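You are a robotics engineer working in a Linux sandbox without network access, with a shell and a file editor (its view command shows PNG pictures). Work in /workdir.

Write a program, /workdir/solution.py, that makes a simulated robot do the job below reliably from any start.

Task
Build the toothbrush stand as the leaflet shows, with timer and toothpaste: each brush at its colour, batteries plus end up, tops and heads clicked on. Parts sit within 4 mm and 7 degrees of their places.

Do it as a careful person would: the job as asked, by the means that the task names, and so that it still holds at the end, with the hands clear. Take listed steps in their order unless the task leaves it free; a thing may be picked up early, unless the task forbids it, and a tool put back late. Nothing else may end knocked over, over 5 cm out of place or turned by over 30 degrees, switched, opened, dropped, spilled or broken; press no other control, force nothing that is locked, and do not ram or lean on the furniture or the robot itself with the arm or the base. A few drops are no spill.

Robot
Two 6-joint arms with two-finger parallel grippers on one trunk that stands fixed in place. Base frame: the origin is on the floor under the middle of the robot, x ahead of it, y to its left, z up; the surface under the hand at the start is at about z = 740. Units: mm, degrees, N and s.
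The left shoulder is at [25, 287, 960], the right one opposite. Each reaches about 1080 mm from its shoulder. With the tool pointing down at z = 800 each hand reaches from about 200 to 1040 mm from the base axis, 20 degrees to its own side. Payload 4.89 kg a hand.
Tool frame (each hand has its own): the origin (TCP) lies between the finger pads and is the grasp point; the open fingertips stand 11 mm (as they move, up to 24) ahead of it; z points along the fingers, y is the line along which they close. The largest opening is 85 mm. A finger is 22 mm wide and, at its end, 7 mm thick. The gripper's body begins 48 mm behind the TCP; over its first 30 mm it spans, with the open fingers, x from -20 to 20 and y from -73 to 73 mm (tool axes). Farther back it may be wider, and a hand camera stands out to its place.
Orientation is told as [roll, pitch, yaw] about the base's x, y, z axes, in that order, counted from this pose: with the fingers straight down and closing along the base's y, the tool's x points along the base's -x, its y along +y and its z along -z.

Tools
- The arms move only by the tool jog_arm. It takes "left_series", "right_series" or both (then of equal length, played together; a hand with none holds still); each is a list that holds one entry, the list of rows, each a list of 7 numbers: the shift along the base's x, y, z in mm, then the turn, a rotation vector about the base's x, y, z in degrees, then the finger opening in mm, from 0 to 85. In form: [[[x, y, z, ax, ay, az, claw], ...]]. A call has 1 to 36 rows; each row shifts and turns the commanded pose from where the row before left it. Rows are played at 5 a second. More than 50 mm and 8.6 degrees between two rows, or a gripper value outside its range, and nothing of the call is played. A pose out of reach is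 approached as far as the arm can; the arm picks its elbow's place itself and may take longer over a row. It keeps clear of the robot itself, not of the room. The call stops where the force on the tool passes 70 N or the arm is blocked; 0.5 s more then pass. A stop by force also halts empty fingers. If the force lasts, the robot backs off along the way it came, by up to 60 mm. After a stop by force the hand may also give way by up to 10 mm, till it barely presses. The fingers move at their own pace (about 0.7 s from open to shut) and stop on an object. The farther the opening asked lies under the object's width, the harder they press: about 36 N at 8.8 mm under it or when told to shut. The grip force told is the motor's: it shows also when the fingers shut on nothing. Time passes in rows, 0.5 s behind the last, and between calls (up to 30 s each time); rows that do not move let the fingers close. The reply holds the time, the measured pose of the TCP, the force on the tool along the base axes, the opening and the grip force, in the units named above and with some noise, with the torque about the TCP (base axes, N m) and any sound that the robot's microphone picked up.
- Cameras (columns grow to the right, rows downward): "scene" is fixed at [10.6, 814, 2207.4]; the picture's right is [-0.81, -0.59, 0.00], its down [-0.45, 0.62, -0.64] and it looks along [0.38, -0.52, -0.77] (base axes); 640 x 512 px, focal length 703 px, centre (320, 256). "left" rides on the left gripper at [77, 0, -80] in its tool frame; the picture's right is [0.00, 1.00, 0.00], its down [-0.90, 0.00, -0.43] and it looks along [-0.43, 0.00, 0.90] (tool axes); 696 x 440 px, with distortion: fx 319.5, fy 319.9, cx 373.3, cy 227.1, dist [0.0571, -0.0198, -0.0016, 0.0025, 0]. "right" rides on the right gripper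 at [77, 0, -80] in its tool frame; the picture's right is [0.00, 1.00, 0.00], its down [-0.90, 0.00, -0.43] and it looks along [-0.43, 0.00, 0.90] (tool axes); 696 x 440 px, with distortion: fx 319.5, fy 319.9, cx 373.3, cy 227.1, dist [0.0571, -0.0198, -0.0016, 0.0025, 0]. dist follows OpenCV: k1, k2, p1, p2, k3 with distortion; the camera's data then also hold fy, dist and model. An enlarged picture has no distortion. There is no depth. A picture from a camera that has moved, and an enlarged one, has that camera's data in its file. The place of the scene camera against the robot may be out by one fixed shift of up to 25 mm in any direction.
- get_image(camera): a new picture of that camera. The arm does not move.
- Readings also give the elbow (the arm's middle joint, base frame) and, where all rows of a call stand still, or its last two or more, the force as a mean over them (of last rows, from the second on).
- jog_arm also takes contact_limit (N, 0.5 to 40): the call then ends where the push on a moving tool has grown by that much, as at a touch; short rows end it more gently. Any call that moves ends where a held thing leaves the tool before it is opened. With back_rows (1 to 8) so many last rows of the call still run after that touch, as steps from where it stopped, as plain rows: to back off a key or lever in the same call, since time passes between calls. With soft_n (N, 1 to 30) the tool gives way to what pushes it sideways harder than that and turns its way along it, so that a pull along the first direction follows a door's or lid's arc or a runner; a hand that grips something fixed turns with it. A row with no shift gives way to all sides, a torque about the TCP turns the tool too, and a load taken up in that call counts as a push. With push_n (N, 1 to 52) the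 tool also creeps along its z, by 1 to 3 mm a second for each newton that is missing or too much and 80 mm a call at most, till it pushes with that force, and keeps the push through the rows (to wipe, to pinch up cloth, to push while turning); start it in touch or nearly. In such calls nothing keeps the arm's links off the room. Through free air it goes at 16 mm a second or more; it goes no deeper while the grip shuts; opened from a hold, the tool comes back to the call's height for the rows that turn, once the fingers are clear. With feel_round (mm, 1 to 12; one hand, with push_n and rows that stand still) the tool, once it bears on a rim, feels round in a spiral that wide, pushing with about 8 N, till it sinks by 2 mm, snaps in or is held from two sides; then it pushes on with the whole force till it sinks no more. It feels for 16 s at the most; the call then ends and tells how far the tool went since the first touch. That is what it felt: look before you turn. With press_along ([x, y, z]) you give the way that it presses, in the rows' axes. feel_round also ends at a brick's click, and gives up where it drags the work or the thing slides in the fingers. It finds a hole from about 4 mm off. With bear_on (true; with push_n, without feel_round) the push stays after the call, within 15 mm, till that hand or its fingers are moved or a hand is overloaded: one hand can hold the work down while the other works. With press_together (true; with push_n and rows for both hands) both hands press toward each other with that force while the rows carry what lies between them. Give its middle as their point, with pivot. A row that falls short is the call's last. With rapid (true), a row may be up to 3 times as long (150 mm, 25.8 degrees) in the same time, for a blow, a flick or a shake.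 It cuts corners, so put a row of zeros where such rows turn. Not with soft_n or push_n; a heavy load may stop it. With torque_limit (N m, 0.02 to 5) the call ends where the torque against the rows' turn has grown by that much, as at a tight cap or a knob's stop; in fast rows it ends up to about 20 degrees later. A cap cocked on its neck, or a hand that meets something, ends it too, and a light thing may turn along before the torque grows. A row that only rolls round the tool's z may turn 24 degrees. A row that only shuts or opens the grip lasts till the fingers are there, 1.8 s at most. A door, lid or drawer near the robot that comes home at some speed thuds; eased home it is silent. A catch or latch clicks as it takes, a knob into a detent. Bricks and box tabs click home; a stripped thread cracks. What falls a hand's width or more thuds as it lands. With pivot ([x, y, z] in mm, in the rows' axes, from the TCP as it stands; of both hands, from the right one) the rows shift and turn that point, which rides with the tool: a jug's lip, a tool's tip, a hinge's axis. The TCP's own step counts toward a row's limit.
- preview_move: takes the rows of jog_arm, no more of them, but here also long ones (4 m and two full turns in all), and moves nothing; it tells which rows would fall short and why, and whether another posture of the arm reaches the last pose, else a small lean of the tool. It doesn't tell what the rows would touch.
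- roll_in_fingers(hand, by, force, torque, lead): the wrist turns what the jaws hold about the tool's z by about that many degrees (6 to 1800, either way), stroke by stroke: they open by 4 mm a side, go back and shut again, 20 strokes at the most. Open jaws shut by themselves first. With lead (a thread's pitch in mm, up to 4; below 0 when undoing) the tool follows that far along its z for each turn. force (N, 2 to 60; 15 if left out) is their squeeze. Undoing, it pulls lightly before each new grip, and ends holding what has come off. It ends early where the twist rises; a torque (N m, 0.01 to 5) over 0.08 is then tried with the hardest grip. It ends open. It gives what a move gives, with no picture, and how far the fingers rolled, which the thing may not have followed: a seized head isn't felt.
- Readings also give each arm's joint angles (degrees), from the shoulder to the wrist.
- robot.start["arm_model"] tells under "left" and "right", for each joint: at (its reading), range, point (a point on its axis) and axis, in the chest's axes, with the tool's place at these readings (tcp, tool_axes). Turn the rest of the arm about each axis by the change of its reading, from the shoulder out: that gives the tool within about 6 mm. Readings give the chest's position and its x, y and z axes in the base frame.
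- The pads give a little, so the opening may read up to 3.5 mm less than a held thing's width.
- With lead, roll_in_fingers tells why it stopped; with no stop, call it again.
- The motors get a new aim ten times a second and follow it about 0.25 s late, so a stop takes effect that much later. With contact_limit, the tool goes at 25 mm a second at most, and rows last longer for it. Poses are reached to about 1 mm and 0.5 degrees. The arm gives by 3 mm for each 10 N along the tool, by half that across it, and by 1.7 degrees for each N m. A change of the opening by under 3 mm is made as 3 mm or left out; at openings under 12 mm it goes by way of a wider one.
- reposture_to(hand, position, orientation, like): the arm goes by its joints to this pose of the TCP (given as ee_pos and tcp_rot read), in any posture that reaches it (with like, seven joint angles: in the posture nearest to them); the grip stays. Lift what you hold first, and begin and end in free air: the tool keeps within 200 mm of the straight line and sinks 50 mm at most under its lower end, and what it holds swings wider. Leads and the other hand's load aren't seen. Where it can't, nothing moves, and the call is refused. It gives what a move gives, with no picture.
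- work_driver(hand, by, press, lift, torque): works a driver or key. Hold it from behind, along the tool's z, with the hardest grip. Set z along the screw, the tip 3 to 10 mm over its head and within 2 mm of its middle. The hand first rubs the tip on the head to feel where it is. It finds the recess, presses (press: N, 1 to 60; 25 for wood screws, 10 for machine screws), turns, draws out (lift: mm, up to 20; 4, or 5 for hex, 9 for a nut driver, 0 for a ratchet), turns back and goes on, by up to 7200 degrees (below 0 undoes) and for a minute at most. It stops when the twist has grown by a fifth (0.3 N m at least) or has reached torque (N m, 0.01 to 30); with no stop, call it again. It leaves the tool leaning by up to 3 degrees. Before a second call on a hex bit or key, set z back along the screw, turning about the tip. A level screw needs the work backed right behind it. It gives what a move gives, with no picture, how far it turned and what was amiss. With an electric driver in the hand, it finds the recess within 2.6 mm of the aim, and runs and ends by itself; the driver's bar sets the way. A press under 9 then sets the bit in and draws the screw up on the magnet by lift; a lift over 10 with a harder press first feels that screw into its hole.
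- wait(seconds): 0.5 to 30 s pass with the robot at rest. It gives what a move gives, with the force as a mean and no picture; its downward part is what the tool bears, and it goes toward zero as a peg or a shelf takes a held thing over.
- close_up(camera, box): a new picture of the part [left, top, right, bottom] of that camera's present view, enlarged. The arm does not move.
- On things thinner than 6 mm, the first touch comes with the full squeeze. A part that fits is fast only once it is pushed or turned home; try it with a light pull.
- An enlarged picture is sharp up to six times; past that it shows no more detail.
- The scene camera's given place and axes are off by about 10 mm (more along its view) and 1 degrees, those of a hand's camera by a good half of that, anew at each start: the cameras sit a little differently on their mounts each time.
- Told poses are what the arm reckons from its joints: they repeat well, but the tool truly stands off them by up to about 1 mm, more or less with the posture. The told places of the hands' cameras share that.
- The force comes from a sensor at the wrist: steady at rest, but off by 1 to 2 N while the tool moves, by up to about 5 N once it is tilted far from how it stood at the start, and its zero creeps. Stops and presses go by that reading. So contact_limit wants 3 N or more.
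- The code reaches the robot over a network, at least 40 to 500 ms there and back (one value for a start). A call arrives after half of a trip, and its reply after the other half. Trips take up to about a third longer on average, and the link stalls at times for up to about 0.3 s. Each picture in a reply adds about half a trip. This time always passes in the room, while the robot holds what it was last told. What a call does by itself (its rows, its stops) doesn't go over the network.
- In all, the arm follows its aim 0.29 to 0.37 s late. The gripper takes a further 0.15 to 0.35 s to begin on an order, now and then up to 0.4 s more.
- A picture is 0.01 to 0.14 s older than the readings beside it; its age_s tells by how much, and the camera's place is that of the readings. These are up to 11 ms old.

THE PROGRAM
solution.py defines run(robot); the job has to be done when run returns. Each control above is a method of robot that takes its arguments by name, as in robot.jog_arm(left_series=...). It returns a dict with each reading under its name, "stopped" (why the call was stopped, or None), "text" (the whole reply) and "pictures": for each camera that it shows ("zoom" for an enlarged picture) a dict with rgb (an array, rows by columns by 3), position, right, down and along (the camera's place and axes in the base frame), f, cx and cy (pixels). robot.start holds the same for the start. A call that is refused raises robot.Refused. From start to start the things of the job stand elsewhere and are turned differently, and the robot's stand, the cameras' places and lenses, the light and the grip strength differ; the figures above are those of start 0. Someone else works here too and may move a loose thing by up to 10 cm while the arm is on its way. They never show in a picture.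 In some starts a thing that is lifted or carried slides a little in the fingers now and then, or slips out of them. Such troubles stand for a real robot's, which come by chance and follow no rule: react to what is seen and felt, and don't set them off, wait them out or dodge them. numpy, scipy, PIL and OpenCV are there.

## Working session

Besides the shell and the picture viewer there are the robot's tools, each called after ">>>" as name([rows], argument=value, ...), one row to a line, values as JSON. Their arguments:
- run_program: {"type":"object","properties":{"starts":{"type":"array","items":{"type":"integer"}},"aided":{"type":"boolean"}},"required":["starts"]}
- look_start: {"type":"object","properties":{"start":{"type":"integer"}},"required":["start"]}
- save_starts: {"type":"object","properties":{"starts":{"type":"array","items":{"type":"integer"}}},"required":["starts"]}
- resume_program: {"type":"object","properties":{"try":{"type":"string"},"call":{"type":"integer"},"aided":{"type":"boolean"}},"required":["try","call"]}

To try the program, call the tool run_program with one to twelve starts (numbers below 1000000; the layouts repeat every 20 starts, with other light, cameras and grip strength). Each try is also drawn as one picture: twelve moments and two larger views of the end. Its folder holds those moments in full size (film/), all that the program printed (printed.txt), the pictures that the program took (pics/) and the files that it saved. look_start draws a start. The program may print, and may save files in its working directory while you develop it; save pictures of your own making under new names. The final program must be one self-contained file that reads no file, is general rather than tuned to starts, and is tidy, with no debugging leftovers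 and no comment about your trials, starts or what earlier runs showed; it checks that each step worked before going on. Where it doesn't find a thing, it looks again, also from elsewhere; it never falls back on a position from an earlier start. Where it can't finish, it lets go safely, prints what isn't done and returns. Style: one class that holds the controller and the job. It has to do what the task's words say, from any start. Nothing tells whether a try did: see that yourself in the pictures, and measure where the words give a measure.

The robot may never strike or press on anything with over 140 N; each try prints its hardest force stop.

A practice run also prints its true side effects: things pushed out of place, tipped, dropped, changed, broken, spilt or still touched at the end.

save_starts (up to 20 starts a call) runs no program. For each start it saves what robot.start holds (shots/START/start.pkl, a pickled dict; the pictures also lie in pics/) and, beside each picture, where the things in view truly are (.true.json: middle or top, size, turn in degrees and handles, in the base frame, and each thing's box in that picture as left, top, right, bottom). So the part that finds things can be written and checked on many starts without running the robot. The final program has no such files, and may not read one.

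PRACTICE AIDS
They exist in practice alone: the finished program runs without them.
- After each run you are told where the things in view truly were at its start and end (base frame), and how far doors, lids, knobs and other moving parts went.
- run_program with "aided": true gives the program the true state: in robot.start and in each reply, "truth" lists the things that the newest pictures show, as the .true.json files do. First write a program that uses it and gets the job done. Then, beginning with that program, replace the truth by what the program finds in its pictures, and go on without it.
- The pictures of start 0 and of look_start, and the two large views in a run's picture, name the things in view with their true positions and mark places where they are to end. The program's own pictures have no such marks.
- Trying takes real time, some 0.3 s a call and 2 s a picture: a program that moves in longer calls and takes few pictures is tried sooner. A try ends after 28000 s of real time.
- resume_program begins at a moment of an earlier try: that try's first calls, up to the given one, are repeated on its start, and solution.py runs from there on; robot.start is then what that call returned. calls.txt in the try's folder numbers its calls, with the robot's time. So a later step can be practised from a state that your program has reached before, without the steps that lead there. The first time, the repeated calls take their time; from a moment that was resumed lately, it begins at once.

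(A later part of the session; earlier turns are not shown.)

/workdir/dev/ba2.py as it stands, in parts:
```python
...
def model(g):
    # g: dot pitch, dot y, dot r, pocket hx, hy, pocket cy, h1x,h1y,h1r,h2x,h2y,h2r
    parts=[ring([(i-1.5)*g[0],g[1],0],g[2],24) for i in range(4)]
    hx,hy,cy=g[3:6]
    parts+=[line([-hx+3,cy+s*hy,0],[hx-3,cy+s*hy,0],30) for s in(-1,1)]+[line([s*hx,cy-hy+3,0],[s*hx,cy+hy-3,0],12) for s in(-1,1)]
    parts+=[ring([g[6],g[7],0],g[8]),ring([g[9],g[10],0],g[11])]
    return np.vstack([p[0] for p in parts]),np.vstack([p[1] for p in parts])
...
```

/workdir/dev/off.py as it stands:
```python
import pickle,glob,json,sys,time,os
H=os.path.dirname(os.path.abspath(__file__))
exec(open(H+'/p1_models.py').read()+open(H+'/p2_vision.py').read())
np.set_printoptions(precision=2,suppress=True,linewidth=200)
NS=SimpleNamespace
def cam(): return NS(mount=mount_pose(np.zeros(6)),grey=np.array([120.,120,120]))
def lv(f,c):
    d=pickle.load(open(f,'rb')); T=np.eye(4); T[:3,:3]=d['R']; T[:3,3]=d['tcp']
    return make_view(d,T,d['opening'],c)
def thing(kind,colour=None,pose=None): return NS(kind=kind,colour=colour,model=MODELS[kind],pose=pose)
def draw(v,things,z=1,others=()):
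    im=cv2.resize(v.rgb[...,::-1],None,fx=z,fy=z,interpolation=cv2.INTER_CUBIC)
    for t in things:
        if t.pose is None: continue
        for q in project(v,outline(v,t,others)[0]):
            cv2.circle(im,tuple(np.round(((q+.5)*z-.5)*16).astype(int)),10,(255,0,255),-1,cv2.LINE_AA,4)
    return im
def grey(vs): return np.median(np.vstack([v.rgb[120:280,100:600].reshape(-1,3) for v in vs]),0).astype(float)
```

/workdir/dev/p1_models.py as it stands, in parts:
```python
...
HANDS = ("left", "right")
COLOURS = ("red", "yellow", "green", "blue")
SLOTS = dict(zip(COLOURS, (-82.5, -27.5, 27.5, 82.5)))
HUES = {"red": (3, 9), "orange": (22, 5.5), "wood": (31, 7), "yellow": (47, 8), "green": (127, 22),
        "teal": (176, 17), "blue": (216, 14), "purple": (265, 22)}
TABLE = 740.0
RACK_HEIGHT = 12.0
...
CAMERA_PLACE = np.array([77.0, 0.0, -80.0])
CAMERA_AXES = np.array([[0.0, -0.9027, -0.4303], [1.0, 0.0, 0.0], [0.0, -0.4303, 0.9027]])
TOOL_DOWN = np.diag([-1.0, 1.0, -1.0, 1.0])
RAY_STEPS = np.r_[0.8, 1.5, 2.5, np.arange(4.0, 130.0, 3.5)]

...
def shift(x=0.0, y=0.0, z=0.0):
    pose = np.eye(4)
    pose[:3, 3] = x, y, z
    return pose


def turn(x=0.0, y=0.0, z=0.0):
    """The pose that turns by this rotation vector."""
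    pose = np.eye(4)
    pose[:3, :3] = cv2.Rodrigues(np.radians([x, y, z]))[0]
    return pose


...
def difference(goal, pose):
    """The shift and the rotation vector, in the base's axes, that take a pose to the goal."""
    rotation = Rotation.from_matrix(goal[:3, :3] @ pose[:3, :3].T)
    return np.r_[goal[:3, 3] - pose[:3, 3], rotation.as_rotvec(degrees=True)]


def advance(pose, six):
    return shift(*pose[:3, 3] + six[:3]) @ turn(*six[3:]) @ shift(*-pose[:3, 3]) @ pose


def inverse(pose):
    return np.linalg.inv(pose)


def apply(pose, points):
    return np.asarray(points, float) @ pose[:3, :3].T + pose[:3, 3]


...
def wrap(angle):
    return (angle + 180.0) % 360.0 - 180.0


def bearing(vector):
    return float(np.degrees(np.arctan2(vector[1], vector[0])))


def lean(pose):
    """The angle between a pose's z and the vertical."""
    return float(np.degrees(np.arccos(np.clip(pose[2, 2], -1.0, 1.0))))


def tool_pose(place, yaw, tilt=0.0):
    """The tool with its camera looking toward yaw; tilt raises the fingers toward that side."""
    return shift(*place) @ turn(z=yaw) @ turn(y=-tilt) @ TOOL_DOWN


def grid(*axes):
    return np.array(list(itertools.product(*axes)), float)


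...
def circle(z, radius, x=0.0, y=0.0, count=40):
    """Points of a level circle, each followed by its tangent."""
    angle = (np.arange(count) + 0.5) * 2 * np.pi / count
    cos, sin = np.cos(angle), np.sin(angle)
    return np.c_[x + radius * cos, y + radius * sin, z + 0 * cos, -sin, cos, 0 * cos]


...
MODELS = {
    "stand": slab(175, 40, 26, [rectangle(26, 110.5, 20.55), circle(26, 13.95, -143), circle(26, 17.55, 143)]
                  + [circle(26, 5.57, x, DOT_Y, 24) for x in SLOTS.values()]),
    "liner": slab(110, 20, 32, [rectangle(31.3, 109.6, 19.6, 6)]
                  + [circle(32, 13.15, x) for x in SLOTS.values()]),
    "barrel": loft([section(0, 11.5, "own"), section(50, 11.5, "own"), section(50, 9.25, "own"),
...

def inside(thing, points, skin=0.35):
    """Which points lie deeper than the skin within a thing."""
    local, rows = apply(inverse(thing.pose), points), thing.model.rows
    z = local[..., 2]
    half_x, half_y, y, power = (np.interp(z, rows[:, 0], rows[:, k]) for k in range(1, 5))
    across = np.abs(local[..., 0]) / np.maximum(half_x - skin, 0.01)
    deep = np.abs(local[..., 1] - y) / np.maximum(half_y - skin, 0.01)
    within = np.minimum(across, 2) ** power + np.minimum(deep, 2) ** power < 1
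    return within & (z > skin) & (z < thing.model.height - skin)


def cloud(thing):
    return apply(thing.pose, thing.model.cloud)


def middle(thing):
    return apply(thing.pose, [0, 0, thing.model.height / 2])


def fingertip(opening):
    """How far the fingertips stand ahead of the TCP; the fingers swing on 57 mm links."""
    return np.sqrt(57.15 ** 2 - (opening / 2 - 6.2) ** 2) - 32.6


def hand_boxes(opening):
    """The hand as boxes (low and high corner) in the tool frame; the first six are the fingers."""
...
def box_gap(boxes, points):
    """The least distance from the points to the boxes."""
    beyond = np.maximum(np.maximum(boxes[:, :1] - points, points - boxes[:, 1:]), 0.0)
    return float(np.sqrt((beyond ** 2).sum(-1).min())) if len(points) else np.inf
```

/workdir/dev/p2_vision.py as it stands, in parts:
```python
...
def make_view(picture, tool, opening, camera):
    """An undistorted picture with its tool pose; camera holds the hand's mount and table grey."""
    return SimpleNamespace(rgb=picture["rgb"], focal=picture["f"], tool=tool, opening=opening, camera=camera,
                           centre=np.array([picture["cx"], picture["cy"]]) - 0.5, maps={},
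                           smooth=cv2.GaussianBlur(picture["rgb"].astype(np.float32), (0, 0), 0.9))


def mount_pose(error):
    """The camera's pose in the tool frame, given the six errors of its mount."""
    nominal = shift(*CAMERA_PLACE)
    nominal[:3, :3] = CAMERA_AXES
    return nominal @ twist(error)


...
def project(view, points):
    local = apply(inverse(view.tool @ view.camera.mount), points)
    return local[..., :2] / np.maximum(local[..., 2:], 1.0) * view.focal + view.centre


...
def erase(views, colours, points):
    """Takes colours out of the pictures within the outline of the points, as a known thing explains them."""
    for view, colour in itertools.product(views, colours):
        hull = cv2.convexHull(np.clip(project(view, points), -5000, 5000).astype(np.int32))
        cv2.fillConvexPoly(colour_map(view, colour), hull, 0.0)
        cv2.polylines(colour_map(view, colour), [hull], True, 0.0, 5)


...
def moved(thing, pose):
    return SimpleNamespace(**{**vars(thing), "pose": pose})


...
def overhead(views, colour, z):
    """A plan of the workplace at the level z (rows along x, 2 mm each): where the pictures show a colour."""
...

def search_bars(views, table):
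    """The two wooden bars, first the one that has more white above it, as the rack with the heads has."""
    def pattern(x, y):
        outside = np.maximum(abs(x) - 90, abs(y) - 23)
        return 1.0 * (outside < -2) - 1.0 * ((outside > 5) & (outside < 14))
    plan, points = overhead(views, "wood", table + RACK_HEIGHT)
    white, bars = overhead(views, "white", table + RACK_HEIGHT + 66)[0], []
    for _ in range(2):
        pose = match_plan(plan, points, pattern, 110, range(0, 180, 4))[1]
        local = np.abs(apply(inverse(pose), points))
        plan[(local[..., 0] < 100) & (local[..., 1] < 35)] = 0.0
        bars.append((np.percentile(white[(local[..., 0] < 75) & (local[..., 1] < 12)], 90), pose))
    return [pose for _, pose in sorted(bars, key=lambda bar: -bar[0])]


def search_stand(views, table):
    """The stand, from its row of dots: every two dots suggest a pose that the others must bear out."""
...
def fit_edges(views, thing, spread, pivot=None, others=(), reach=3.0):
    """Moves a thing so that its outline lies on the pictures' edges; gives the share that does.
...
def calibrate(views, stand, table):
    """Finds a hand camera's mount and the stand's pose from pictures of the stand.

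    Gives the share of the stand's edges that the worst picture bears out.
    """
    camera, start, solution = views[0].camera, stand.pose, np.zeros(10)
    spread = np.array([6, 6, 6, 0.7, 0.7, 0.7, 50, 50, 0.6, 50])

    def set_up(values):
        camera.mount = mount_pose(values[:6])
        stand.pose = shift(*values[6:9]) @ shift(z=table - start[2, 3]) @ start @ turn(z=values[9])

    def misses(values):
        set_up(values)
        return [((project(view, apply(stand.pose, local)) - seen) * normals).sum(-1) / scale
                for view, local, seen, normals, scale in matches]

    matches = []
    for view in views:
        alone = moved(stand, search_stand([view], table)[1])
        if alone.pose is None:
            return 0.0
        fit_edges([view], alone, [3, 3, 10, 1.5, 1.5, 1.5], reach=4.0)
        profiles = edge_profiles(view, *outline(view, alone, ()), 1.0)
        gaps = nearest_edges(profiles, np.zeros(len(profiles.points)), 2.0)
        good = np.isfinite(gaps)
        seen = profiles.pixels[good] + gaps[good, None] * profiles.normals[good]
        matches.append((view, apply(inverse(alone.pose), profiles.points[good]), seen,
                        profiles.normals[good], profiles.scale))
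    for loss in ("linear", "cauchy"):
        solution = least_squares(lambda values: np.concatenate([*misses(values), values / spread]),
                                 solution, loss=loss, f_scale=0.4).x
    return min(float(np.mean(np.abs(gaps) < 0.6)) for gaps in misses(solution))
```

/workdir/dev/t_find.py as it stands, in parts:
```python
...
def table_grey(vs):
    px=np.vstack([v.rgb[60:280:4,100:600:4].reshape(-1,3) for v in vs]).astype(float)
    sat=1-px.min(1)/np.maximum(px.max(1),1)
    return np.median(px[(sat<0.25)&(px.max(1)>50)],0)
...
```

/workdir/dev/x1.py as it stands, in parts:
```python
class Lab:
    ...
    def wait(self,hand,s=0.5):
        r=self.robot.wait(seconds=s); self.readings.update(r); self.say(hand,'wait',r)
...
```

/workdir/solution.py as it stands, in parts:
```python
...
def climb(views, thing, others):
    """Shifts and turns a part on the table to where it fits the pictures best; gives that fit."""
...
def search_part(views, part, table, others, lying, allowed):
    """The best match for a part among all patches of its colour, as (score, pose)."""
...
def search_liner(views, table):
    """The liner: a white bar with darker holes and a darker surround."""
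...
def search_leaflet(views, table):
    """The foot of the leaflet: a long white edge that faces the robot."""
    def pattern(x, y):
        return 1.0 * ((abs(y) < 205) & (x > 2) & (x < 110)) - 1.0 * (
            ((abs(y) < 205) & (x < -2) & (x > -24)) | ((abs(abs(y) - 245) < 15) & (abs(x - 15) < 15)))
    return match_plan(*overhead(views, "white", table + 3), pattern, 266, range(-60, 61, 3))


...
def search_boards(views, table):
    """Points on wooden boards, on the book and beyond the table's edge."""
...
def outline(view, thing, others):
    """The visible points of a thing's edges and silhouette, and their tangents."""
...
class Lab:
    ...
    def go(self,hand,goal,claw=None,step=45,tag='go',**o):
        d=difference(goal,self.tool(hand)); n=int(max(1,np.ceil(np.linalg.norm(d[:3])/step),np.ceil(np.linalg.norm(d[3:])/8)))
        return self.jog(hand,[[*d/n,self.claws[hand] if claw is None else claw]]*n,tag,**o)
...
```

```bash
cd /workdir/dev; python - <<'EOF'
s=open('p2_vision.py').read()
s=s.replace('''def search_bars(views, table):''','''def search_table(views, table):
    """The outline of the table's top: the hull of the largest colourless patch."""
    plan, points = overhead(views, "white", table)
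    mask = cv2.morphologyEx((plan > 0.2).astype(np.uint8), cv2.MORPH_OPEN, np.ones((9, 9), np.uint8))
    _, labels, stats, _ = cv2.connectedComponentsWithStats(mask)
    patch = labels == 1 + stats[1:, cv2.CC_STAT_AREA].argmax()
    return cv2.convexHull(points[patch][:, :2].astype(np.float32))


def within(hull, point, margin=0.0):
    return cv2.pointPolygonTest(hull, (float(point[0]), float(point[1])), True) > margin


def search_bars(views, table, hull):''')
s=s.replace('''    white, bars = overhead(views, "white", table + RACK_HEIGHT + 66)[0], []
''','''    plan *= cv2.fillConvexPoly(np.zeros_like(plan), ((hull - points[0, 0, :2]) / 2)[..., ::-1].astype(np.int32), 1.0)
    white, bars = overhead(views, "white", table + RACK_HEIGHT + 66)[0], []
''')
s=s.replace('''def mount_pose(error):''','''def table_grey(views):
    """The table's colour in these pictures: that of most of their colourless pixels."""
    pixels = np.vstack([view.rgb[60:280:4, 100:600:4].reshape(-1, 3) for view in views]).astype(float)
    return np.median(pixels[(pixels.min(1) > 0.72 * pixels.max(1)) & (pixels.max(1) > 40)], axis=0)


def mount_pose(error):''')
s=s.replace('''    Gives the share of the stand's edges that the worst picture bears out.
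''','''    Gives the share of the stand's edges that the worst picture bears out; 0 if too few show it.
''')
s=s.replace('''        alone = moved(stand, search_stand([view], table)[1])
        if alone.pose is None:
            return 0.0
        fit_edges([view], alone, [3, 3, 10, 1.5, 1.5, 1.5], reach=4.0)
''','''        alone = moved(stand, search_stand([view], table)[1])
        if alone.pose is None or np.abs(difference(alone.pose, start)).max() > 30 or \\
                fit_edges([view], alone, [3, 3, 10, 1.5, 1.5, 1.5], reach=4.0) < 0.5:
            continue
''')
s=s.replace('''    for loss in ("linear", "cauchy"):''','''    if len(matches) < 4:
        return 0.0
    for loss in ("linear", "cauchy"):''')
open('p2_vision.py','w').write(s)
EOF
cat > p3_control.py <<'EOF'


# ---------------------------------------------------------------- the job

class Trouble(Exception):
    """A step did not work out."""


class StandBuilder:
    """Controls both arms and builds the stand, step by step."""

    def __init__(self, robot):
        self.robot, self.readings = robot, dict(robot.start)
        self.arms = robot.start["arm_model"]
        self.chest = shift(*robot.start["chest position"])
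        self.chest[:3, :3] = np.array(robot.start["chest axes"]).T
        self.cameras = {hand: SimpleNamespace(mount=mount_pose(np.zeros(6)), grey=np.full(3, 130.0), calibrated=False)
                        for hand in HANDS}
        self.commands = {hand: self.tool(hand) for hand in HANDS}
        self.angles = {hand: np.array([bearing(-self.tool(hand)[:3, 0]), 0.0]) for hand in HANDS}
        self.openings = dict.fromkeys(HANDS, OPEN)
        self.active, self.held, self.grip, self.sounds = None, None, None, []
        self.table_outline, self.fixtures, self.rack = None, np.empty((0, 3)), None
        self.stand = new_thing("stand")
        self.liner = new_thing("liner", host=self.stand, seat=shift(z=6))
        barrels = [new_thing("barrel", colour, self.liner, shift(SLOTS[colour], 0, 6)) for colour in COLOURS]
        batteries = [new_thing("battery", "purple", barrel, shift(z=5)) for barrel in barrels]
        tops = [new_thing("top", barrel.colour, barrel, shift(z=50)) for barrel in barrels]
        heads = [new_thing("head", top.colour, top, shift(z=65)) for top in tops]
        extras = [new_thing("timer", "orange", self.stand, shift(-143, 0, 6)),
                  new_thing("paste", "teal", self.stand, shift(143, 0, 6))]
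        self.parts = [self.liner, *barrels, *batteries, *tops, *heads, *extras]

    # ------------------------------------------------------------ the arms

    def tool(self, hand):
        pose = shift(*self.readings[f"{hand}_ee_pos"])
        pose[:3, :3] = Rotation.from_euler("xyz", self.readings[f"{hand}_tcp_rot"], degrees=True).as_matrix()
        return pose @ TOOL_DOWN

    def follow(self, hand, poses, **options):
        """Leads the tool through the poses, a row each; gives why it was stopped, or None."""
        for first in range(0, len(poses), 36):
            path = [self.commands[hand], *poses[first:first + 36]]
            rows = [[*map(float, difference(after, before)), float(self.openings[hand])]
                    for before, after in zip(path, path[1:])]
            reply = self.robot.jog_arm(**{f"{hand}_series": [rows]}, **options)
            self.take_readings(reply)
            self.commands[hand] = self.tool(hand) if reply["stopped"] else path[-1]
            if reply["stopped"]:
                return reply["stopped"]
        return None

    def take_readings(self, reply):
        self.readings.update(reply)
        self.sounds += [line for line in reply["text"].lower().splitlines() if "sound" in line]

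    def rest(self):
        self.take_readings(self.robot.wait(seconds=0.5))

    def run_through(self, hand, poses):
        """Moves through free air along the poses and makes sure that the tool has arrived."""
        stopped = self.follow(hand, poses)
        miss = difference(self.tool(hand), poses[-1])
        if stopped or np.abs(miss).max() > 5:
            self.commands[hand] = self.tool(hand)
            raise Trouble(f"the {hand} arm did not arrive: {stopped or 'out of reach'}")
        self.commands[hand] = advance(self.commands[hand], 0.3 * miss)

    def glide(self, hand, goal):
        self.run_through(hand, straight(self.commands[hand], goal))

    def settle(self, hand, goal):
        """Goes to a pose exactly; joints stick over short ways, so each new try takes a short run-up."""
        self.glide(hand, goal)
        for _ in range(4):
            miss = difference(goal, self.tool(hand))
            if np.hypot(*miss[:2]) < 0.4 and (self.held is not self.liner or abs(miss[5]) < 0.15):
                return
            self.run_through(hand, [advance(goal, share * np.array([3, 3, 6, 0, 0, 1.5])) for share in (0.6, 1, 0.4, 0)])

    def feel_down(self, hand, z, step):
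        """Lowers the tool to a height, by a step a row; tells whether it touched something first."""
        start = self.commands[hand]
        count = max(1, int(np.ceil((start[2, 3] - z) / step)))
        return bool(self.follow(hand, [shift(z=(z - start[2, 3]) * k / count) @ start for k in range(1, count + 1)],
                                contact_limit=TOUCH))

    def set_opening(self, hand, opening):
        self.openings[hand] = opening
        self.follow(hand, [self.commands[hand]])
        return self.readings[f"{hand}_opening"]

    def arm_at(self, hand, joints):
        """The joints' points and axes and the tool's pose at these joint readings."""
        arm, pose, points, axes = self.arms[hand], self.chest, [], []
        for point, axis, change in zip(np.array(arm["point"]), np.array(arm["axis"]), joints - arm["at"]):
            points.append(apply(pose, point))
            axes.append(pose[:3, :3] @ axis)
            pose = pose @ shift(*point) @ turn(*axis * change) @ shift(*-point)
        tool = shift(*arm["tcp"])
        tool[:3, :3] = np.array(arm["tool_axes"]).T
        return np.array(points), np.array(axes), pose @ tool

    def wrist_at(self, hand, aim):
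        """Points along the forearm and the wrist with the tool at an aim, or None if it is out of reach."""
        joints = np.array(self.arms[hand]["at"], float)
        home = self.arm_at(hand, joints)[2]
        start = np.r_[home[:3, 3], bearing(-home[:3, 0]), 0.0]
        for share in (0.2, 0.4, 0.6, 0.8, 1, 1, 1, 1):
            points, axes, pose = self.arm_at(hand, joints)
            miss = difference(tool_pose(start + share * (aim - start)), pose)
            slopes = np.c_[np.radians(np.cross(axes, pose[:3, 3] - points)), axes].T
            joints += np.clip(np.linalg.lstsq(slopes, miss, rcond=1e-4)[0], -60, 60)
        low, high = np.array(self.arms[hand]["range"]).T
        if np.abs(miss).max() > 1 or np.any((low < high) & ((joints < low + 8) | (joints > high - 8))):
            return None
        return np.vstack([points[4:], np.linspace(points[3], points[4], 6)])

    # ------------------------------------------------------------ keeping clear

    def things(self, *left_out):
        """The things whose places are known, but for those left out and the one in the hand."""
        return [thing for thing in [self.stand, *self.parts]
                if thing.pose is not None and all(thing is not other for other in (self.held, *left_out))]

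    def obstacles(self, *left_out):
        return np.vstack([self.fixtures, *map(cloud, self.things(*left_out))])

    def choose_aim(self, hand, aims, opening, obstacles, sight=None):
        """Of the aims that the arm reaches, the roomiest, with its room; sight is a point to keep in view."""
        rated = []
        for aim in aims:
            pose = tool_pose(aim)
            near = obstacles[np.linalg.norm(obstacles - aim[:3], axis=1) < 360]
            room = min(box_gap(hand_boxes(opening), apply(inverse(pose), near)),
                       apply(pose, corners(hand_boxes(opening)[6:]))[:, 2].min() - TABLE, ROOMY)
            view = ROOMY if sight is None else line_gap(sight, apply(pose, CAMERA_PLACE), near[near[:, 2] > sight[2]])
            for yaw in (wrap(aim[3]), wrap(aim[3]) - np.copysign(360, wrap(aim[3]))):
                rated.append((room + 0.1 * min(view, 30) - 0.004 * abs(yaw), room, np.r_[aim[:3], yaw, aim[4]]))
        for _, room, aim in sorted(rated, key=lambda entry: -entry[0]):
            wrist = self.wrist_at(hand, aim)
            if wrist is not None and wrist[:, 2].min() > TABLE + WRIST_RADIUS and \
                    np.linalg.norm(obstacles - wrist[:, None], axis=-1).min(initial=np.inf) > WRIST_RADIUS:
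                return room, aim
        return -1.0, None

    def travel(self, hand, aim):
        """Rises, crosses over everything that is known, and sinks to the aim."""
        if self.active not in (hand, None):
            idle, self.active = self.active, None
            self.travel(idle, PARKED[idle])
        self.active = hand
        start, obstacles = np.r_[self.commands[hand][:3, 3], self.angles[hand]], self.obstacles()
        boxes = hand_boxes(self.openings[hand])
        if self.held:
            load = apply(self.grip, self.held.model.cloud)
            boxes = np.vstack([boxes, [[load.min(0), load.max(0)]]])
        count = np.abs(aim - start) / [30, 30, np.inf, 10, 10]
        way = np.linspace(start, aim, int(count.max()) + 2)
        for height in np.arange(min(max(start[2], aim[2]), 1140.0), 1160.0, 20.0):
            way[:, 2] = height
            near = obstacles[obstacles[:, 2] > height - 260]
            if all(box_gap(boxes, apply(inverse(pose), near)) > 25 and apply(pose, corners(boxes))[:, 2].min() > TABLE + 25
                   for pose in map(tool_pose, way)):
                break
        poses = straight(self.commands[hand], tool_pose(way[0]))
        rows = np.hypot(*(aim - start)[:2]) / ROW_SHIFT, np.hypot(*(aim - start)[3:]) / ROW_TURN
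        poses += [tool_pose(way[0] + share * (way[-1] - way[0])) for share in eased(max(rows))]
        try:
            self.run_through(hand, poses + straight(poses[-1], tool_pose(aim)))
        finally:
            self.angles[hand] = aim[3:] + wrap(tool_angles(self.tool(hand)) - aim[3:])

    # ------------------------------------------------------------ looking

    def look(self, hand, points=None):
        """A picture from the hand at rest; given points, a close-up around them."""
        self.rest()
        height, width = self.robot.start["pictures"][hand]["rgb"].shape[:2]
        box, camera = np.array([0.0, 0.0, width, height]), self.cameras[hand]
        if points is not None:
            lens = make_view(self.robot.start["pictures"][hand], self.tool(hand), OPEN, camera)
            pixels = project(lens, points)
            half = box[2:] / 2 * np.clip((np.ptp(pixels, axis=0) / box[2:]).max() + 0.12, 0.25, 1.0)
            centre = np.clip((pixels.min(0) + pixels.max(0)) / 2, half, box[2:] - half)
            box = np.r_[centre - half, centre + half]
        picture = self.robot.close_up(camera=hand, box=[float(side) for side in box])["pictures"]["zoom"]
        return make_view(picture, self.tool(hand), self.readings[f"{hand}_opening"], camera)

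    def look_at(self, hand, point, distance, angles):
        """A picture of a point from the roomiest of these yaws and tilts; None if none will do."""
        aims = [np.r_[point - apply(tool_pose([0, 0, 0, *pair]), CAMERA_PLACE + distance * CAMERA_AXES[:, 2]), pair]
                for pair in angles]
        room, aim = self.choose_aim(hand, aims, OPEN, self.obstacles())
        if room < ROOMY:
            return None
        self.openings[hand] = self.openings[hand] if self.held else OPEN
        self.travel(hand, aim)
        return self.look(hand)

    def scan(self, hand, offset=0.0):
        """Pictures of the hand's half of the table from high up."""
        views = []
        for x, y in SURVEY[hand]:
            self.travel(hand, np.array([x + offset, y + offset, TABLE + 325, 0.0, -10.0]))
            views.append(self.look(hand))
        return views

    def calibrate_camera(self, hand):
        """Measures how the hand's camera sits on its mount, by pictures of the stand from several sides."""
        for turned in (0, 15, -15):
            views = [self.look_at(hand, apply(self.stand.pose, [along, 0, 26]), distance, [(yaw + turned, tilt)])
                     for along, distance, yaw, tilt in CALIBRATION]
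            views = [view for view in views if view]
            score, self.stand.pose = search_stand(views[-2:], TABLE)
            if score > 0.5 and calibrate(views, self.stand, TABLE) > 0.55:
                self.cameras[hand].calibrated = True
                return
        raise Trouble(f"the {hand} camera could not be calibrated on the stand")
EOF
python - <<'EOF'
s=open('/workdir/dev/p1_models.py').read()
s=s.replace('''def tool_pose(place, yaw, tilt=0.0):
    """The tool with its camera looking toward yaw; tilt raises the fingers toward that side."""
    return shift(*place) @ turn(z=yaw) @ turn(y=-tilt) @ TOOL_DOWN
''','''def tool_pose(aim):
    """The pose of an aim: x, y, z, the yaw that the camera looks toward, and the fingers' tilt to that side."""
    return shift(*aim[:3]) @ turn(z=aim[3]) @ turn(y=-aim[4]) @ TOOL_DOWN


def tool_angles(pose):
    return np.array([bearing(pose[:3, 1]) - 90, np.degrees(np.arctan2(-pose[2, 0], -pose[2, 2]))])


def eased(rows):
    """Shares of a way that takes so many rows at full speed, with a soft start and end."""
    speeds = np.minimum(1.0, 0.4 * np.arange(1, 200)) if rows > 0.05 else [1.0]
    for count in range(1, 200):
        steps = np.minimum(speeds[:count], speeds[count - 1::-1] * np.r_[np.ones(count - 1), 0.4])
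        if steps.sum() >= rows:
            return np.cumsum(steps) / steps.sum()


def straight(start, goal):
    """The poses, a row each, of the straight way to a goal."""
    way = difference(goal, start)
    rows = max(np.linalg.norm(way[:3]) / ROW_SHIFT, np.linalg.norm(way[3:]) / ROW_TURN)
    return [advance(start, share * way) for share in eased(rows)]
''')
s=s.replace('''RAY_STEPS =''','''OPEN, ROOMY, WRIST_RADIUS = 85.0, 15.0, 85.0
ROW_SHIFT, ROW_TURN, TOUCH = 46.0, 8.0, 4.0
PARKED = {"left": np.array([480.0, 520.0, 1100.0, 0.0, 0.0]), "right": np.array([480.0, -520.0, 1100.0, 0.0, 0.0])}
SURVEY = {"left": [(460, 60), (670, 60), (670, 360), (460, 360)],
          "right": [(460, -460), (670, -460), (670, -200), (460, -200)]}
CALIBRATION = [(0, 290, -80, -15), (-50, 270, -10, -42), (50, 270, 0, -5), (0, 290, 80, -15), (50, 250, 30, -30),
               (-40, 330, 0, -20)]  # place along the stand, distance, yaw, tilt
RAY_STEPS =''')
s+='''

def corners(boxes):
    return np.vstack([grid(*box.T) for box in boxes])


def line_gap(start, end, points):
    """The least distance from the points to a straight stretch."""
    share = np.clip((points - start) @ (end - start) / np.sum((end - start) ** 2), 0, 1)
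    return float(np.linalg.norm(points - start - share[:, None] * (end - start), axis=1).min(initial=np.inf))
'''
s=s.replace('''def inside(thing''','''def new_thing(kind, colour=None, host=None, seat=None):
    """A thing that has not been found yet; it belongs at the pose seat in the frame of its host."""
    return SimpleNamespace(kind=kind, colour=colour, model=MODELS[kind], pose=None, host=host, seat=seat, fitted=False)


def inside(thing''')
open('/workdir/dev/p1_models.py','w').write(s)
EOF
python - <<'EOF'
import sys; sys.path.insert(0,'/workdir/dev')
from off import *
for r in (0.01,0.1,0.2,0.5,0.6,1,2,3.3,6): 
    e=eased(r); print(r,np.diff(np.r_[0,e])*r*46)
EOF
```

```text
0.01 [0.46]
0.1 [4.6]
0.2 [6.57 2.63]
0.5 [16.43  6.57]
0.6 [ 8.12 16.24  3.25]
1 [13.53 27.06  5.41]
2 [17.04 34.07 34.07  6.81]
3.3 [14.6  29.19 36.49 36.49 29.19  5.84]
6 [17.92 35.84 44.81 44.81 44.81 44.81 35.84  7.17]
```

```bash
cd /workdir/dev; python - <<'EOF'
s=open('p1_models.py').read()
a=s.index('    speeds = np.minimum(1.0, 0.4'); b=s.index('def straight')
s=s[:a]+'''    time = np.linspace(0, 1, int(np.ceil(1.5 * rows + 0.8)) + 1)[1:]
    return time ** 2 * (3 - 2 * time)


'''+s[b:]
s=s.replace('''RAY_STEPS =''','''# By kind: the fingertips' height on the part, its width there, the opening asked to hold it,
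# the way from first meeting its host to its seat, and the push that seats it.
HANDLING = {kind: SimpleNamespace(tips=tips, width=width, squeeze=squeeze, depth=depth, push=push)
            for kind, (tips, width, squeeze, depth, push) in {
                "liner": (21.5, 40, 0, 20, 12), "barrel": (32, 23, 0, 26, 12), "battery": (38, 14.2, 0, 53, 12),
                "top": (18, 23, 0, 8, 40), "head": (53, 10.5, 0, 18, 40), "timer": (72, 25, 20, 20, 12),
                "paste": (105, 4, 0, 20, 12)}.items()}
RAY_STEPS =''')
open('p1_models.py','w').write(s)
s=open('p3_control.py').read()
a=s.index('    def feel_down'); b=s.index('    def set_opening')
s=s[:a]+'''    def feel_down(self, hand, heights, force=TOUCH):
        """Lowers the tool through these heights, a row each; tells whether it met this force first."""
        start = self.commands[hand]
        return bool(self.follow(hand, [shift(z=z - start[2, 3]) @ start for z in heights], contact_limit=force))

'''+s[b:]
open('p3_control.py','w').write(s)
s=open('p1_models.py').read()
s=s.replace('''def straight(''','''def stairs(start, end, step):
    """Heights from below the start down to the end, at most a step apart."""
    return list(np.linspace(start, end, int(np.ceil(max(start - end, 0) / step)) + 1)[1:])


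def straight(''')
open('p1_models.py','w').write(s)
EOF
cat > p4_job.py <<'EOF'

    # ------------------------------------------------------------ finding things

    def survey(self):
        """Finds the stand, calibrates both cameras on it, and then finds everything else."""
        self.active, views = "right", []
        for offset in (0.0, -70.0, 70.0):
            for hand in HANDS:
                own = self.scan(hand, offset)
                self.cameras[hand].grey = table_grey(own)
                views += own
            score, self.stand.pose = search_stand(views, TABLE)
            if score > 0.6:
                break
        else:
            raise Trouble("the stand was not found")
        self.map_room(views)
        self.calibrate_camera("right")
        views += self.look_at_rack(views)
        self.calibrate_camera("left")
        self.map_room(views)
        self.search(views, self.parts)

    def map_room(self, views):
        """Finds the table's outline and what must be left alone: the leaflet, the boards and the book."""
        self.table_outline = search_table(views, TABLE)
        liner = moved(self.liner, search_liner(views, TABLE)[1])
        foot = search_leaflet(views, TABLE, [self.stand, liner])[1]
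        self.leaflet = apply(foot, grid(np.linspace(0, 300, 21), np.linspace(-220, 220, 31)) @ LEAFLET_AXES)
        self.fixtures = np.vstack([self.leaflet, *[point for point in search_boards(views, TABLE)
                                                   if within(self.table_outline, point)]])

    def look_at_rack(self, views):
        """Close pictures of the heads, whose colours are too small to tell from high up."""
        self.rack = search_bars(views, TABLE, self.table_outline)[0]
        square = wrap(2 * (bearing(self.rack[:3, 0]) + 90)) / 2
        hand = self.hands_for(self.rack)[0]
        close = [self.look_at(hand, apply(self.rack, [0, 0, 25]), 265, [(square + side, 10)]) for side in (-20, 20)]
        return [view for view in close if view]

    def hands_for(self, pose):
        return HANDS if pose[1, 3] > self.stand.pose[1, 3] - 60 else HANDS[::-1]

    def search(self, views, wanted):
        """Looks for these parts in the pictures, once all that known things explain is taken out."""
        erase(views, COLOURS, apply(self.stand.pose, grid([-90, 90], [-37, -22], [26])))
        erase(views, HUES, self.leaflet)
        for part in wanted:
            part.pose = None
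        for thing in self.things():
            if thing.colour:
                erase(views, [thing.colour], cloud(thing))
        for part in wanted:
            if part is self.liner:
                score, pose = search_liner(views, TABLE)
            else:
                score, pose = max((search_part(views, part, TABLE, self.things(), lying,
                                               lambda point: within(self.table_outline, point))
                                   for lying in ((False, True) if part.kind == "top" else (False,))), key=lambda result: result[0])
            if score > 0.25:
                part.pose = pose
                if part.colour:
                    erase(views, [part.colour], cloud(part))

    def confirm(self, hand, part):
        """Measures a loose part from close above; tells whether it is still about where it was."""
        view, others = self.look(hand), self.things(part)
        if part is not self.liner:
            climb([view], part, others)
        free_yaw = 0.01 if part.model.is_round and lean(part.pose) < 20 else 4.0
        share = fit_edges([view], part, [2, 2, 0.01, 0.01, 0.01, free_yaw], others=others, reach=5.0)
        return share > 0.4

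    # ------------------------------------------------------------ picking up

    def plan_grasp(self, part):
        """The hand and the aim that take a standing part from above with the most room."""
        handling = HANDLING[part.kind]
        place = apply(part.pose, [0, 0, handling.tips + fingertip(handling.width)])
        facing = bearing(part.pose[:3, 0]) + (90 if part.kind == "head" else 0)
        yaws = range(0, 360, 15) if part.model.is_round else (facing, facing + 180)
        for hand in self.hands_for(part.pose):
            room, aim = self.choose_aim(hand, [np.r_[place, yaw, 0.0] for yaw in yaws], handling.width + 16,
                                        self.obstacles(part), middle(part))
            if room > 1:
                return hand, aim
        raise Trouble("there is no room to take it")

    def grasp(self, hand, part, aim, above):
        """Sinks the last way to the aim with care, shuts the fingers and makes sure of the part's width."""
        handling = HANDLING[part.kind]
        self.travel(hand, aim + [0, 0, above, 0, 0])
        if self.feel_down(hand, stairs(aim[2] + above, aim[2], 5.0), 2 * TOUCH):
            raise Trouble("the fingers met something")
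        width = self.set_opening(hand, handling.squeeze)
        if not handling.width - 4 < width < handling.width + 3:
            self.set_opening(hand, handling.width + 16)
            raise Trouble(f"the fingers closed to {width} mm")
        self.held, self.grip = part, inverse(self.tool(hand)) @ part.pose

    def release(self, hand, wider=16.0):
        part = self.held
        part.pose = self.tool(hand) @ self.grip
        self.set_opening(hand, HANDLING[part.kind].width + wider)
        self.held = None

    def take(self, part):
        """Gets a part into a hand, upright and held from above; gives that hand."""
        handling = HANDLING[part.kind]
        for _ in range(6):
            if lean(part.pose) > 20:
                self.stand_up(part)
                continue
            hand, aim = self.plan_grasp(part)
            self.openings[hand] = handling.width + 16
            self.travel(hand, np.r_[aim[:2], max(TABLE + 155, aim[2] + 70), aim[3:]])
            if not self.confirm(hand, part):
                raise Trouble("not confirmed")
            hand, aim = self.plan_grasp(part)
            self.grasp(hand, part, aim, part.model.height - handling.tips + 8)
            return hand
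        raise Trouble("it could not be taken")

    def stand_up(self, part):
        """Takes a lying part with the hand tilted one way and sets it on its foot with the hand tilted the other."""
        hand = self.hands_for(part.pose)[0]
        self.look_at(hand, middle(part), 250, [(yaw, -20) for yaw in range(-90, 91, 45)])
        if not self.confirm(hand, part):
            raise Trouble("not confirmed")
        opening, plans = HANDLING[part.kind].width + 16, []
        for tilt in (-45, -55, -35, 35, 25, 45):
            heading = bearing(part.pose[:3, 2]) + (0 if tilt < 0 else 180)
            corner = np.array([np.copysign(11, tilt), 0, fingertip(opening - 16)])
            spot = np.r_[apply(part.pose, [0, 0, 22])[:2], TABLE + 2.5]
            aim = np.r_[spot - apply(tool_pose([0, 0, 0, heading, tilt]), corner), heading, tilt]
            room, aim = self.choose_aim(hand, [aim], opening, self.obstacles(part))
            if room > 2:
                room_after, aim_after = self.plan_set_down(hand, part, inverse(tool_pose(aim)) @ part.pose)
                plans.append((min(room, room_after, 8.0), aim))
                if plans[-1][0] >= 8:
                    break
        room, aim = max(plans, key=lambda plan: plan[0], default=(-1, None))
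        if room < 2:
            raise Trouble("there is no room to stand it up")
        self.openings[hand] = opening
        self.grasp(hand, part, aim, 30.0)
        self.set_down(hand)

    def plan_set_down(self, hand, part, grip):
        """The room and the aim for standing a part, held with this grip, on a free spot near its last place."""
        obstacles = self.obstacles(part)
        spots = [np.r_[middle(part)[:2] + step, TABLE] for step in grid(*[np.arange(-160.0, 161, 20)] * 2)]
        spots = [spot for spot in spots if within(self.table_outline, spot, 50.0)
                 and np.linalg.norm(obstacles[:, :2] - spot[:2], axis=1).min() > 35]
        best = (-1.0, None)
        for spot in sorted(spots, key=lambda spot: np.linalg.norm(spot - middle(part)))[:60:3]:
            poses = [shift(*spot) @ turn(z=yaw) @ inverse(grip) for yaw in range(0, 360, 30)]
            found = self.choose_aim(hand, [np.r_[pose[:3, 3], tool_angles(pose)] for pose in poses],
                                    HANDLING[part.kind].width + 16, obstacles)
            best = max(best, found, key=lambda result: result[0])
            if best[0] >= 8:
                break
        return best

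    def set_down(self, hand):
        """Stands the held part on a free spot of the table and lets go."""
        part = self.held
        room, aim = self.plan_set_down(hand, part, self.grip)
        if aim is None:
            raise Trouble("there is no room to set it down")
        self.travel(hand, aim + [0, 0, 50, 0, 0])
        self.measure_grip(hand, self.look(hand, apply(self.tool(hand) @ self.grip, part.model.cloud)))
        self.glide(hand, shift(z=10) @ self.tool_for(hand, shift(*apply(self.tool(hand) @ self.grip, [0, 0, 0])[:2], TABLE)))
        start = self.commands[hand][2, 3]
        self.feel_down(hand, stairs(start, start - 16, 1.5))
        self.release(hand)
        part.pose = shift(*part.pose[:2, 3], TABLE) @ turn(z=bearing(part.pose[:3, 0]))

    # ------------------------------------------------------------ fitting

    def measure_grip(self, hand, view):
        """Measures how the held part sits in the fingers."""
        part, tool = self.held, self.tool(hand)
        seen = moved(part, tool @ self.grip)
        spin = 0.01 if part.model.is_round else 1.0
        share = fit_edges([view], seen, [1.5, 0.7, 1.0, 0.4, 2.0, spin], tool @ shift(z=12), reach=3.0)
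        if share < 0.35:
            raise Trouble("it is not seen in the fingers")
        self.grip = inverse(tool) @ seen.pose
        return seen

    def tool_for(self, hand, goal):
        """The tool's pose, as near as may be to its present one, that holds the part at a goal."""
        part = self.held
        spins = np.arange(0, 360, 1 if part.model.is_round else 360 if part.kind == "head" else 180)
        return max((goal @ turn(z=spin) @ inverse(self.grip) for spin in spins),
                   key=lambda pose: np.sum(pose[:3, :3] * self.tool(hand)[:3, :3]))

    def goal(self, part):
        """Where a part belongs, upright, by where its host was last seen."""
        entry = apply(part.host.pose @ part.seat, [0, 0, HANDLING[part.kind].depth])
        return shift(*entry) @ shift(z=-HANDLING[part.kind].depth) @ turn(z=bearing(self.stand.pose[:3, 0]))

    def measure_host(self, view, part, seen):
        """Measures where the part's host is, in the picture that also shows the part."""
        host = part.host
        spin = 0.01 if host.model.is_round else 0.7
        others = [seen, *self.things(host)]
        share = fit_edges([view], host, [1.5, 1.5, 0.01, 0.01, 0.01, spin], others=others, reach=3.0)
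        if share < 0.35:
            raise Trouble("its place is not seen")

    def fit(self, hand, part):
        """Carries the held part over its place, measures both, and pushes it home."""
        handling, goal = HANDLING[part.kind], self.goal(part)
        spins = range(0, 360, 15 if part.model.is_round else 360 if part.kind == "head" else 180)
        poses = [goal @ turn(z=spin) @ inverse(self.grip) for spin in spins]
        entry = apply(goal, [0, 0, handling.depth])
        lift = max(0.0, handling.depth - handling.tips + 1.5)
        room, aim = self.choose_aim(hand, [np.r_[pose[:3, 3] + [0, 0, lift], tool_angles(pose)] for pose in poses],
                                    handling.width + 10, self.obstacles(part.host), entry + [0, 0, 5])
        if room < 1:
            raise Trouble("there is no room for the hand at its place")
        self.travel(hand, aim + [0, 0, handling.depth - lift + 30 + 0.5 * handling.tips, 0, 0])
        seen = moved(part, self.tool(hand) @ self.grip)
        around = np.vstack([circle(0, 24)[:, :3] + entry, cloud(seen)[cloud(seen)[:, 2] < seen.pose[2, 3] + handling.tips]])
        view = self.look(hand, None if part.host is self.stand else around)
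        self.measure_host(view, part, self.measure_grip(hand, view))
        seated = self.tool_for(hand, self.goal(part))
        home, rim = seated[2, 3], seated[2, 3] + handling.depth
        self.settle(hand, shift(z=handling.depth + 4) @ seated)
        end = home + lift - 3 * (lift == 0)
        if handling.push > 20:
            self.feel_down(hand, stairs(rim + 4, home - 2, 1.0), 5.0)
            print("first touch", self.tool(hand)[2, 3] - home)
            z = self.tool(hand)[2, 3]
            self.feel_down(hand, stairs(z, home - 25, 2.0), 40.0)
        else:
            self.feel_down(hand, stairs(rim + 4, rim - 4, 1.0) + stairs(rim - 4, end + 6, 5.0) + stairs(end + 6, end - 3 * (lift == 0), 1.5), handling.push)
        print("RESULT", part.kind, part.colour, "left to go", self.tool(hand)[2, 3] - home, self.sounds)
        self.sounds = []
        if self.tool(hand)[2, 3] - home - lift > 3.5:
            raise Trouble("it did not go in")
        self.release(hand, 10.0)
        part.pose = shift(*part.pose[:2, 3], self.goal(part)[2, 3]) @ turn(z=bearing(self.stand.pose[:3, 0]))
        part.fitted = True
        self.glide(hand, shift(z=part.model.height - handling.tips + 25) @ self.commands[hand])
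        view = self.look(hand, None if part is self.liner else cloud(part))
        fit_edges([view], part, [1, 1, 0.01, 0.01, 0.01, 0.01 if part.model.is_round else 2], others=self.things(part))

    def build(self):
        if self.stand.pose is None:
            self.survey()
        for part in self.parts:
            if not part.fitted:
                self.fit(self.take(part), part)


def run(robot):
    StandBuilder(robot).build()
EOF
sed -i 's/^RAY_STEPS =/LEAFLET_AXES = np.array([[0.492, 0.0, 0.870], [0.0, 1.0, 0.0]])\nRAY_STEPS =/' p1_models.py
cat > hooks.py <<'EOF'


# ================= dev hooks (not part of the final program)
import pickle as _pk, time as _tm, base64 as _b64, traceback as _tb, zlib as _zl
np.set_printoptions(precision=2, suppress=True, linewidth=220)
_S = SimpleNamespace(b=None, n=0, calls=0, quiet=False)
_OPT = dict(save_views=True, stop_after=None, state=None, verbose=True)
class _Robot:
    def __init__(s, r): s.r = r; s.start = r.start; s.Refused = r.Refused; s.truth = r.start.get('truth')
    def __getattr__(s, name):
        def call(**kw):
            r = getattr(s.r, name)(**kw); _S.calls += 1
            if r.get('truth'): s.truth = r['truth']
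            if name == 'jog_arm' and _OPT['verbose']:
                h = 'left' if 'left_series' in kw else 'right'; rows = np.array(kw[h + '_series'][0])
                opts = {k: v for k, v in kw.items() if not k.endswith('series')}
                known = ('left_', 'right_', 'chest', 'clock', 'left joints', 'right joints', 'stops so far', 'stopped', 'truth')
                extra = ' | '.join(l for l in r['text'].split('\n') if l.strip() and not l.startswith(known))[:200]
                if opts or r['stopped'] or extra or not rows[:, :6].any() or _OPT['verbose'] > 1:
                    print(f"   #{_S.calls} t{r['clock']} {h[0]} n{len(rows)} d{rows[:, :3].sum(0)} {opts or ''} -> {r[h+'_ee_pos']} {r[h+'_tcp_rot']} F{r[h+'_force']} o{r[h+'_opening']}/{r[h+'_gripper_force']}", extra, (r['stopped'] or '')[:95])
            return r
        return call
def _dump(v): return dict(rgb=v.rgb, f=v.focal, cx=v.centre[0] + .5, cy=v.centre[1] + .5, tcp=v.tool[:3, 3], R=v.tool[:3, :3], opening=v.opening, hand=[h for h in HANDS if _S.b.cameras[h] is v.camera][0])
def _bare(t): return dict(kind=t.kind, colour=t.colour, pose=None if t.pose is None else t.pose.copy())
_fit = fit_edges
def fit_edges(views, thing, spread, pivot=None, others=(), reach=3.0):
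    before = _bare(thing); share = _fit(views, thing, spread, pivot, others, reach)
    import sys; who = sys._getframe(1).f_code.co_name
    if who in ('calibrate', 'search_part', 'evidence', 'judge'): return share
    v = views[0]; im = np.ascontiguousarray(v.rgb[..., ::-1]).copy()
    for q in project(v, outline(v, thing, others)[0]): cv2.circle(im, tuple(np.round(q * 16).astype(int)), 9, (255, 0, 255), -1, cv2.LINE_AA, 4)
    tag = f"f{_S.n:03d}_{who}_{thing.kind}_{thing.colour}"; _S.n += 1
    cv2.imwrite(tag + '.jpg', im, [1, 92])
    if _OPT['save_views']: _pk.dump(dict(view=_dump(v), mount=v.camera.mount, grey=v.camera.grey, before=before, after=_bare(thing), spread=spread, pivot=pivot, others=[_bare(o) for o in others], reach=reach), open(tag + '.pkl', 'wb'))
    d = difference(thing.pose, before['pose']); tr = ''
    cand = [t for t in _S.b.robot.truth or [] if thing.kind in t['name'] and (thing.colour not in COLOURS or thing.colour in t['name'])]
    if cand:
        t = min(cand, key=lambda t: np.linalg.norm(middle(thing) - t['centre'])); tr = f"vs truth {middle(thing) - t['centre']} yaw {bearing(thing.pose[:3,0]):.1f}/{t['yaw']} tilt {lean(thing.pose):.1f}/{t['tilt']}"
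    print(f"  {tag} share {share:.2f} moved {d} at {thing.pose[:3,3]} {tr}")
    return share
_cal = calibrate
def calibrate(views, stand, table):
    q = _cal(views, stand, table); m = difference(views[0].camera.mount, mount_pose(np.zeros(6)))
    print('  calibrate', len(views), 'q %.2f' % q, 'mount', m, 'stand', stand.pose[:3, 3], '%.2f' % bearing(stand.pose[:3, 0])); return q
def _state(b):
    return dict(cams={h: vars(c) for h, c in b.cameras.items()}, things=[(t.pose, t.fitted) for t in [b.stand, *b.parts]],
                rest={k: v for k, v in vars(b).items() if k not in ('robot', 'readings', 'arms', 'chest', 'cameras', 'stand', 'liner', 'parts', 'held')},
                held=[t is b.held for t in b.parts], arms=b.arms, chest=b.chest, pics={h: b.robot.start['pictures'][h] | dict(rgb=np.zeros((440, 696, 0))) for h in HANDS}, calls=_S.calls, n=_S.n, readings={k: v for k, v in b.readings.items() if k.startswith(HANDS + ('chest', 'clock'))})
def _wrap(name, pre=None, post=None):
    f = getattr(StandBuilder, name)
    def g(s, *a, **k):
        if pre: pre(s, *a, **k)
        r = f(s, *a, **k)
        if post: post(s, r, *a, **k)
        return r
    setattr(StandBuilder, name, g)
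def _pre_take(s, part):
    if _OPT['stop_after'] is not None and [p is part for p in s.parts].index(True) > _OPT['stop_after']: raise SystemExit
    print(f"== take {part.kind} {part.colour} call {_S.calls} t {s.readings['clock']} wall {_tm.time() - _S.t0:.0f}")
    _pk.dump(_state(s), open(f'state_{_S.calls}.pkl', 'wb'))
def _pre_search(s, views, wanted, *a, **k):
    if _OPT['save_views']: _pk.dump(dict(views=[_dump(v) for v in views], state=_state(s), wanted=[[p is w for p in s.parts].index(True) for w in wanted], truth=s.robot.start.get('truth')), open(f'search_{_S.calls}.pkl', 'wb'))
def _post_search(s, r, views, wanted, *a, **k):
    print('  found', '; '.join(f"{p.kind[:4]} {(p.colour or '')[:3]} " + ('NONE' if p.pose is None else f"{middle(p)[0]:.0f},{middle(p)[1]:.0f}" + ('L' if lean(p.pose) > 20 else '')) for p in wanted))
_wrap('take', _pre_take); _wrap('search', _pre_search, _post_search)
_init = StandBuilder.__init__
def _init2(s, robot):
    st = _OPT['state'] and _pk.loads(_zl.decompress(_b64.b64decode(_OPT['state'])))
    if st: robot.start = {**st['readings'], **robot.start, 'arm_model': st['arms'], 'pictures': st['pics']}
    _init(s, robot); _S.b = s
    if st:
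        for h in HANDS: vars(s.cameras[h]).update(st['cams'][h])
        for t, (pose, fitted) in zip([s.stand, *s.parts], st['things']): t.pose, t.fitted = pose, fitted
        vars(s).update(st['rest']); s.held = next((t for t, h in zip(s.parts, st['held']) if h), None); _S.calls, _S.n = st['calls'], st['n']
        s.survey = lambda: None
StandBuilder.__init__ = _init2
_run = run
def run(robot):
    _S.t0 = _tm.time()
    try: _run(_Robot(robot))
    except SystemExit: print('stopped early')
    except Exception: _tb.print_exc(file=__import__('sys').stdout)
    print('wall', round(_tm.time() - _S.t0), '\n' * 3 + ' ' * 1500)
EOF
cat > mk.py <<'EOF'
#!/usr/bin/env python
"""mk.py [final] [stop=N] [state=file] [verbose=N] [views=0]"""
import sys,os,base64,zlib
H=os.path.dirname(os.path.abspath(__file__))
s=''.join(open(f'{H}/{p}.py').read() for p in ('p1_models','p2_vision','p3_control','p4_job'))
if 'final' not in sys.argv:
    s+=open(H+'/hooks.py').read()
    for a in sys.argv[1:]:
        k,v=a.split('=')
        if k=='stop': s+=f"_OPT['stop_after']={v}\n"
        if k=='verbose': s+=f"_OPT['verbose']={v}\n"
        if k=='views': s+=f"_OPT['save_views']={v}\n"
        if k=='state': s+=f"_OPT['state']={base64.b64encode(zlib.compress(open(v,'rb').read()))!r}\n"
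        if k=='add': s+=open(v).read()
open(H+'/../solution.py','w').write(s); compile(s,'solution.py','exec')
EOF
python mk.py
```

```text
(no output)
```

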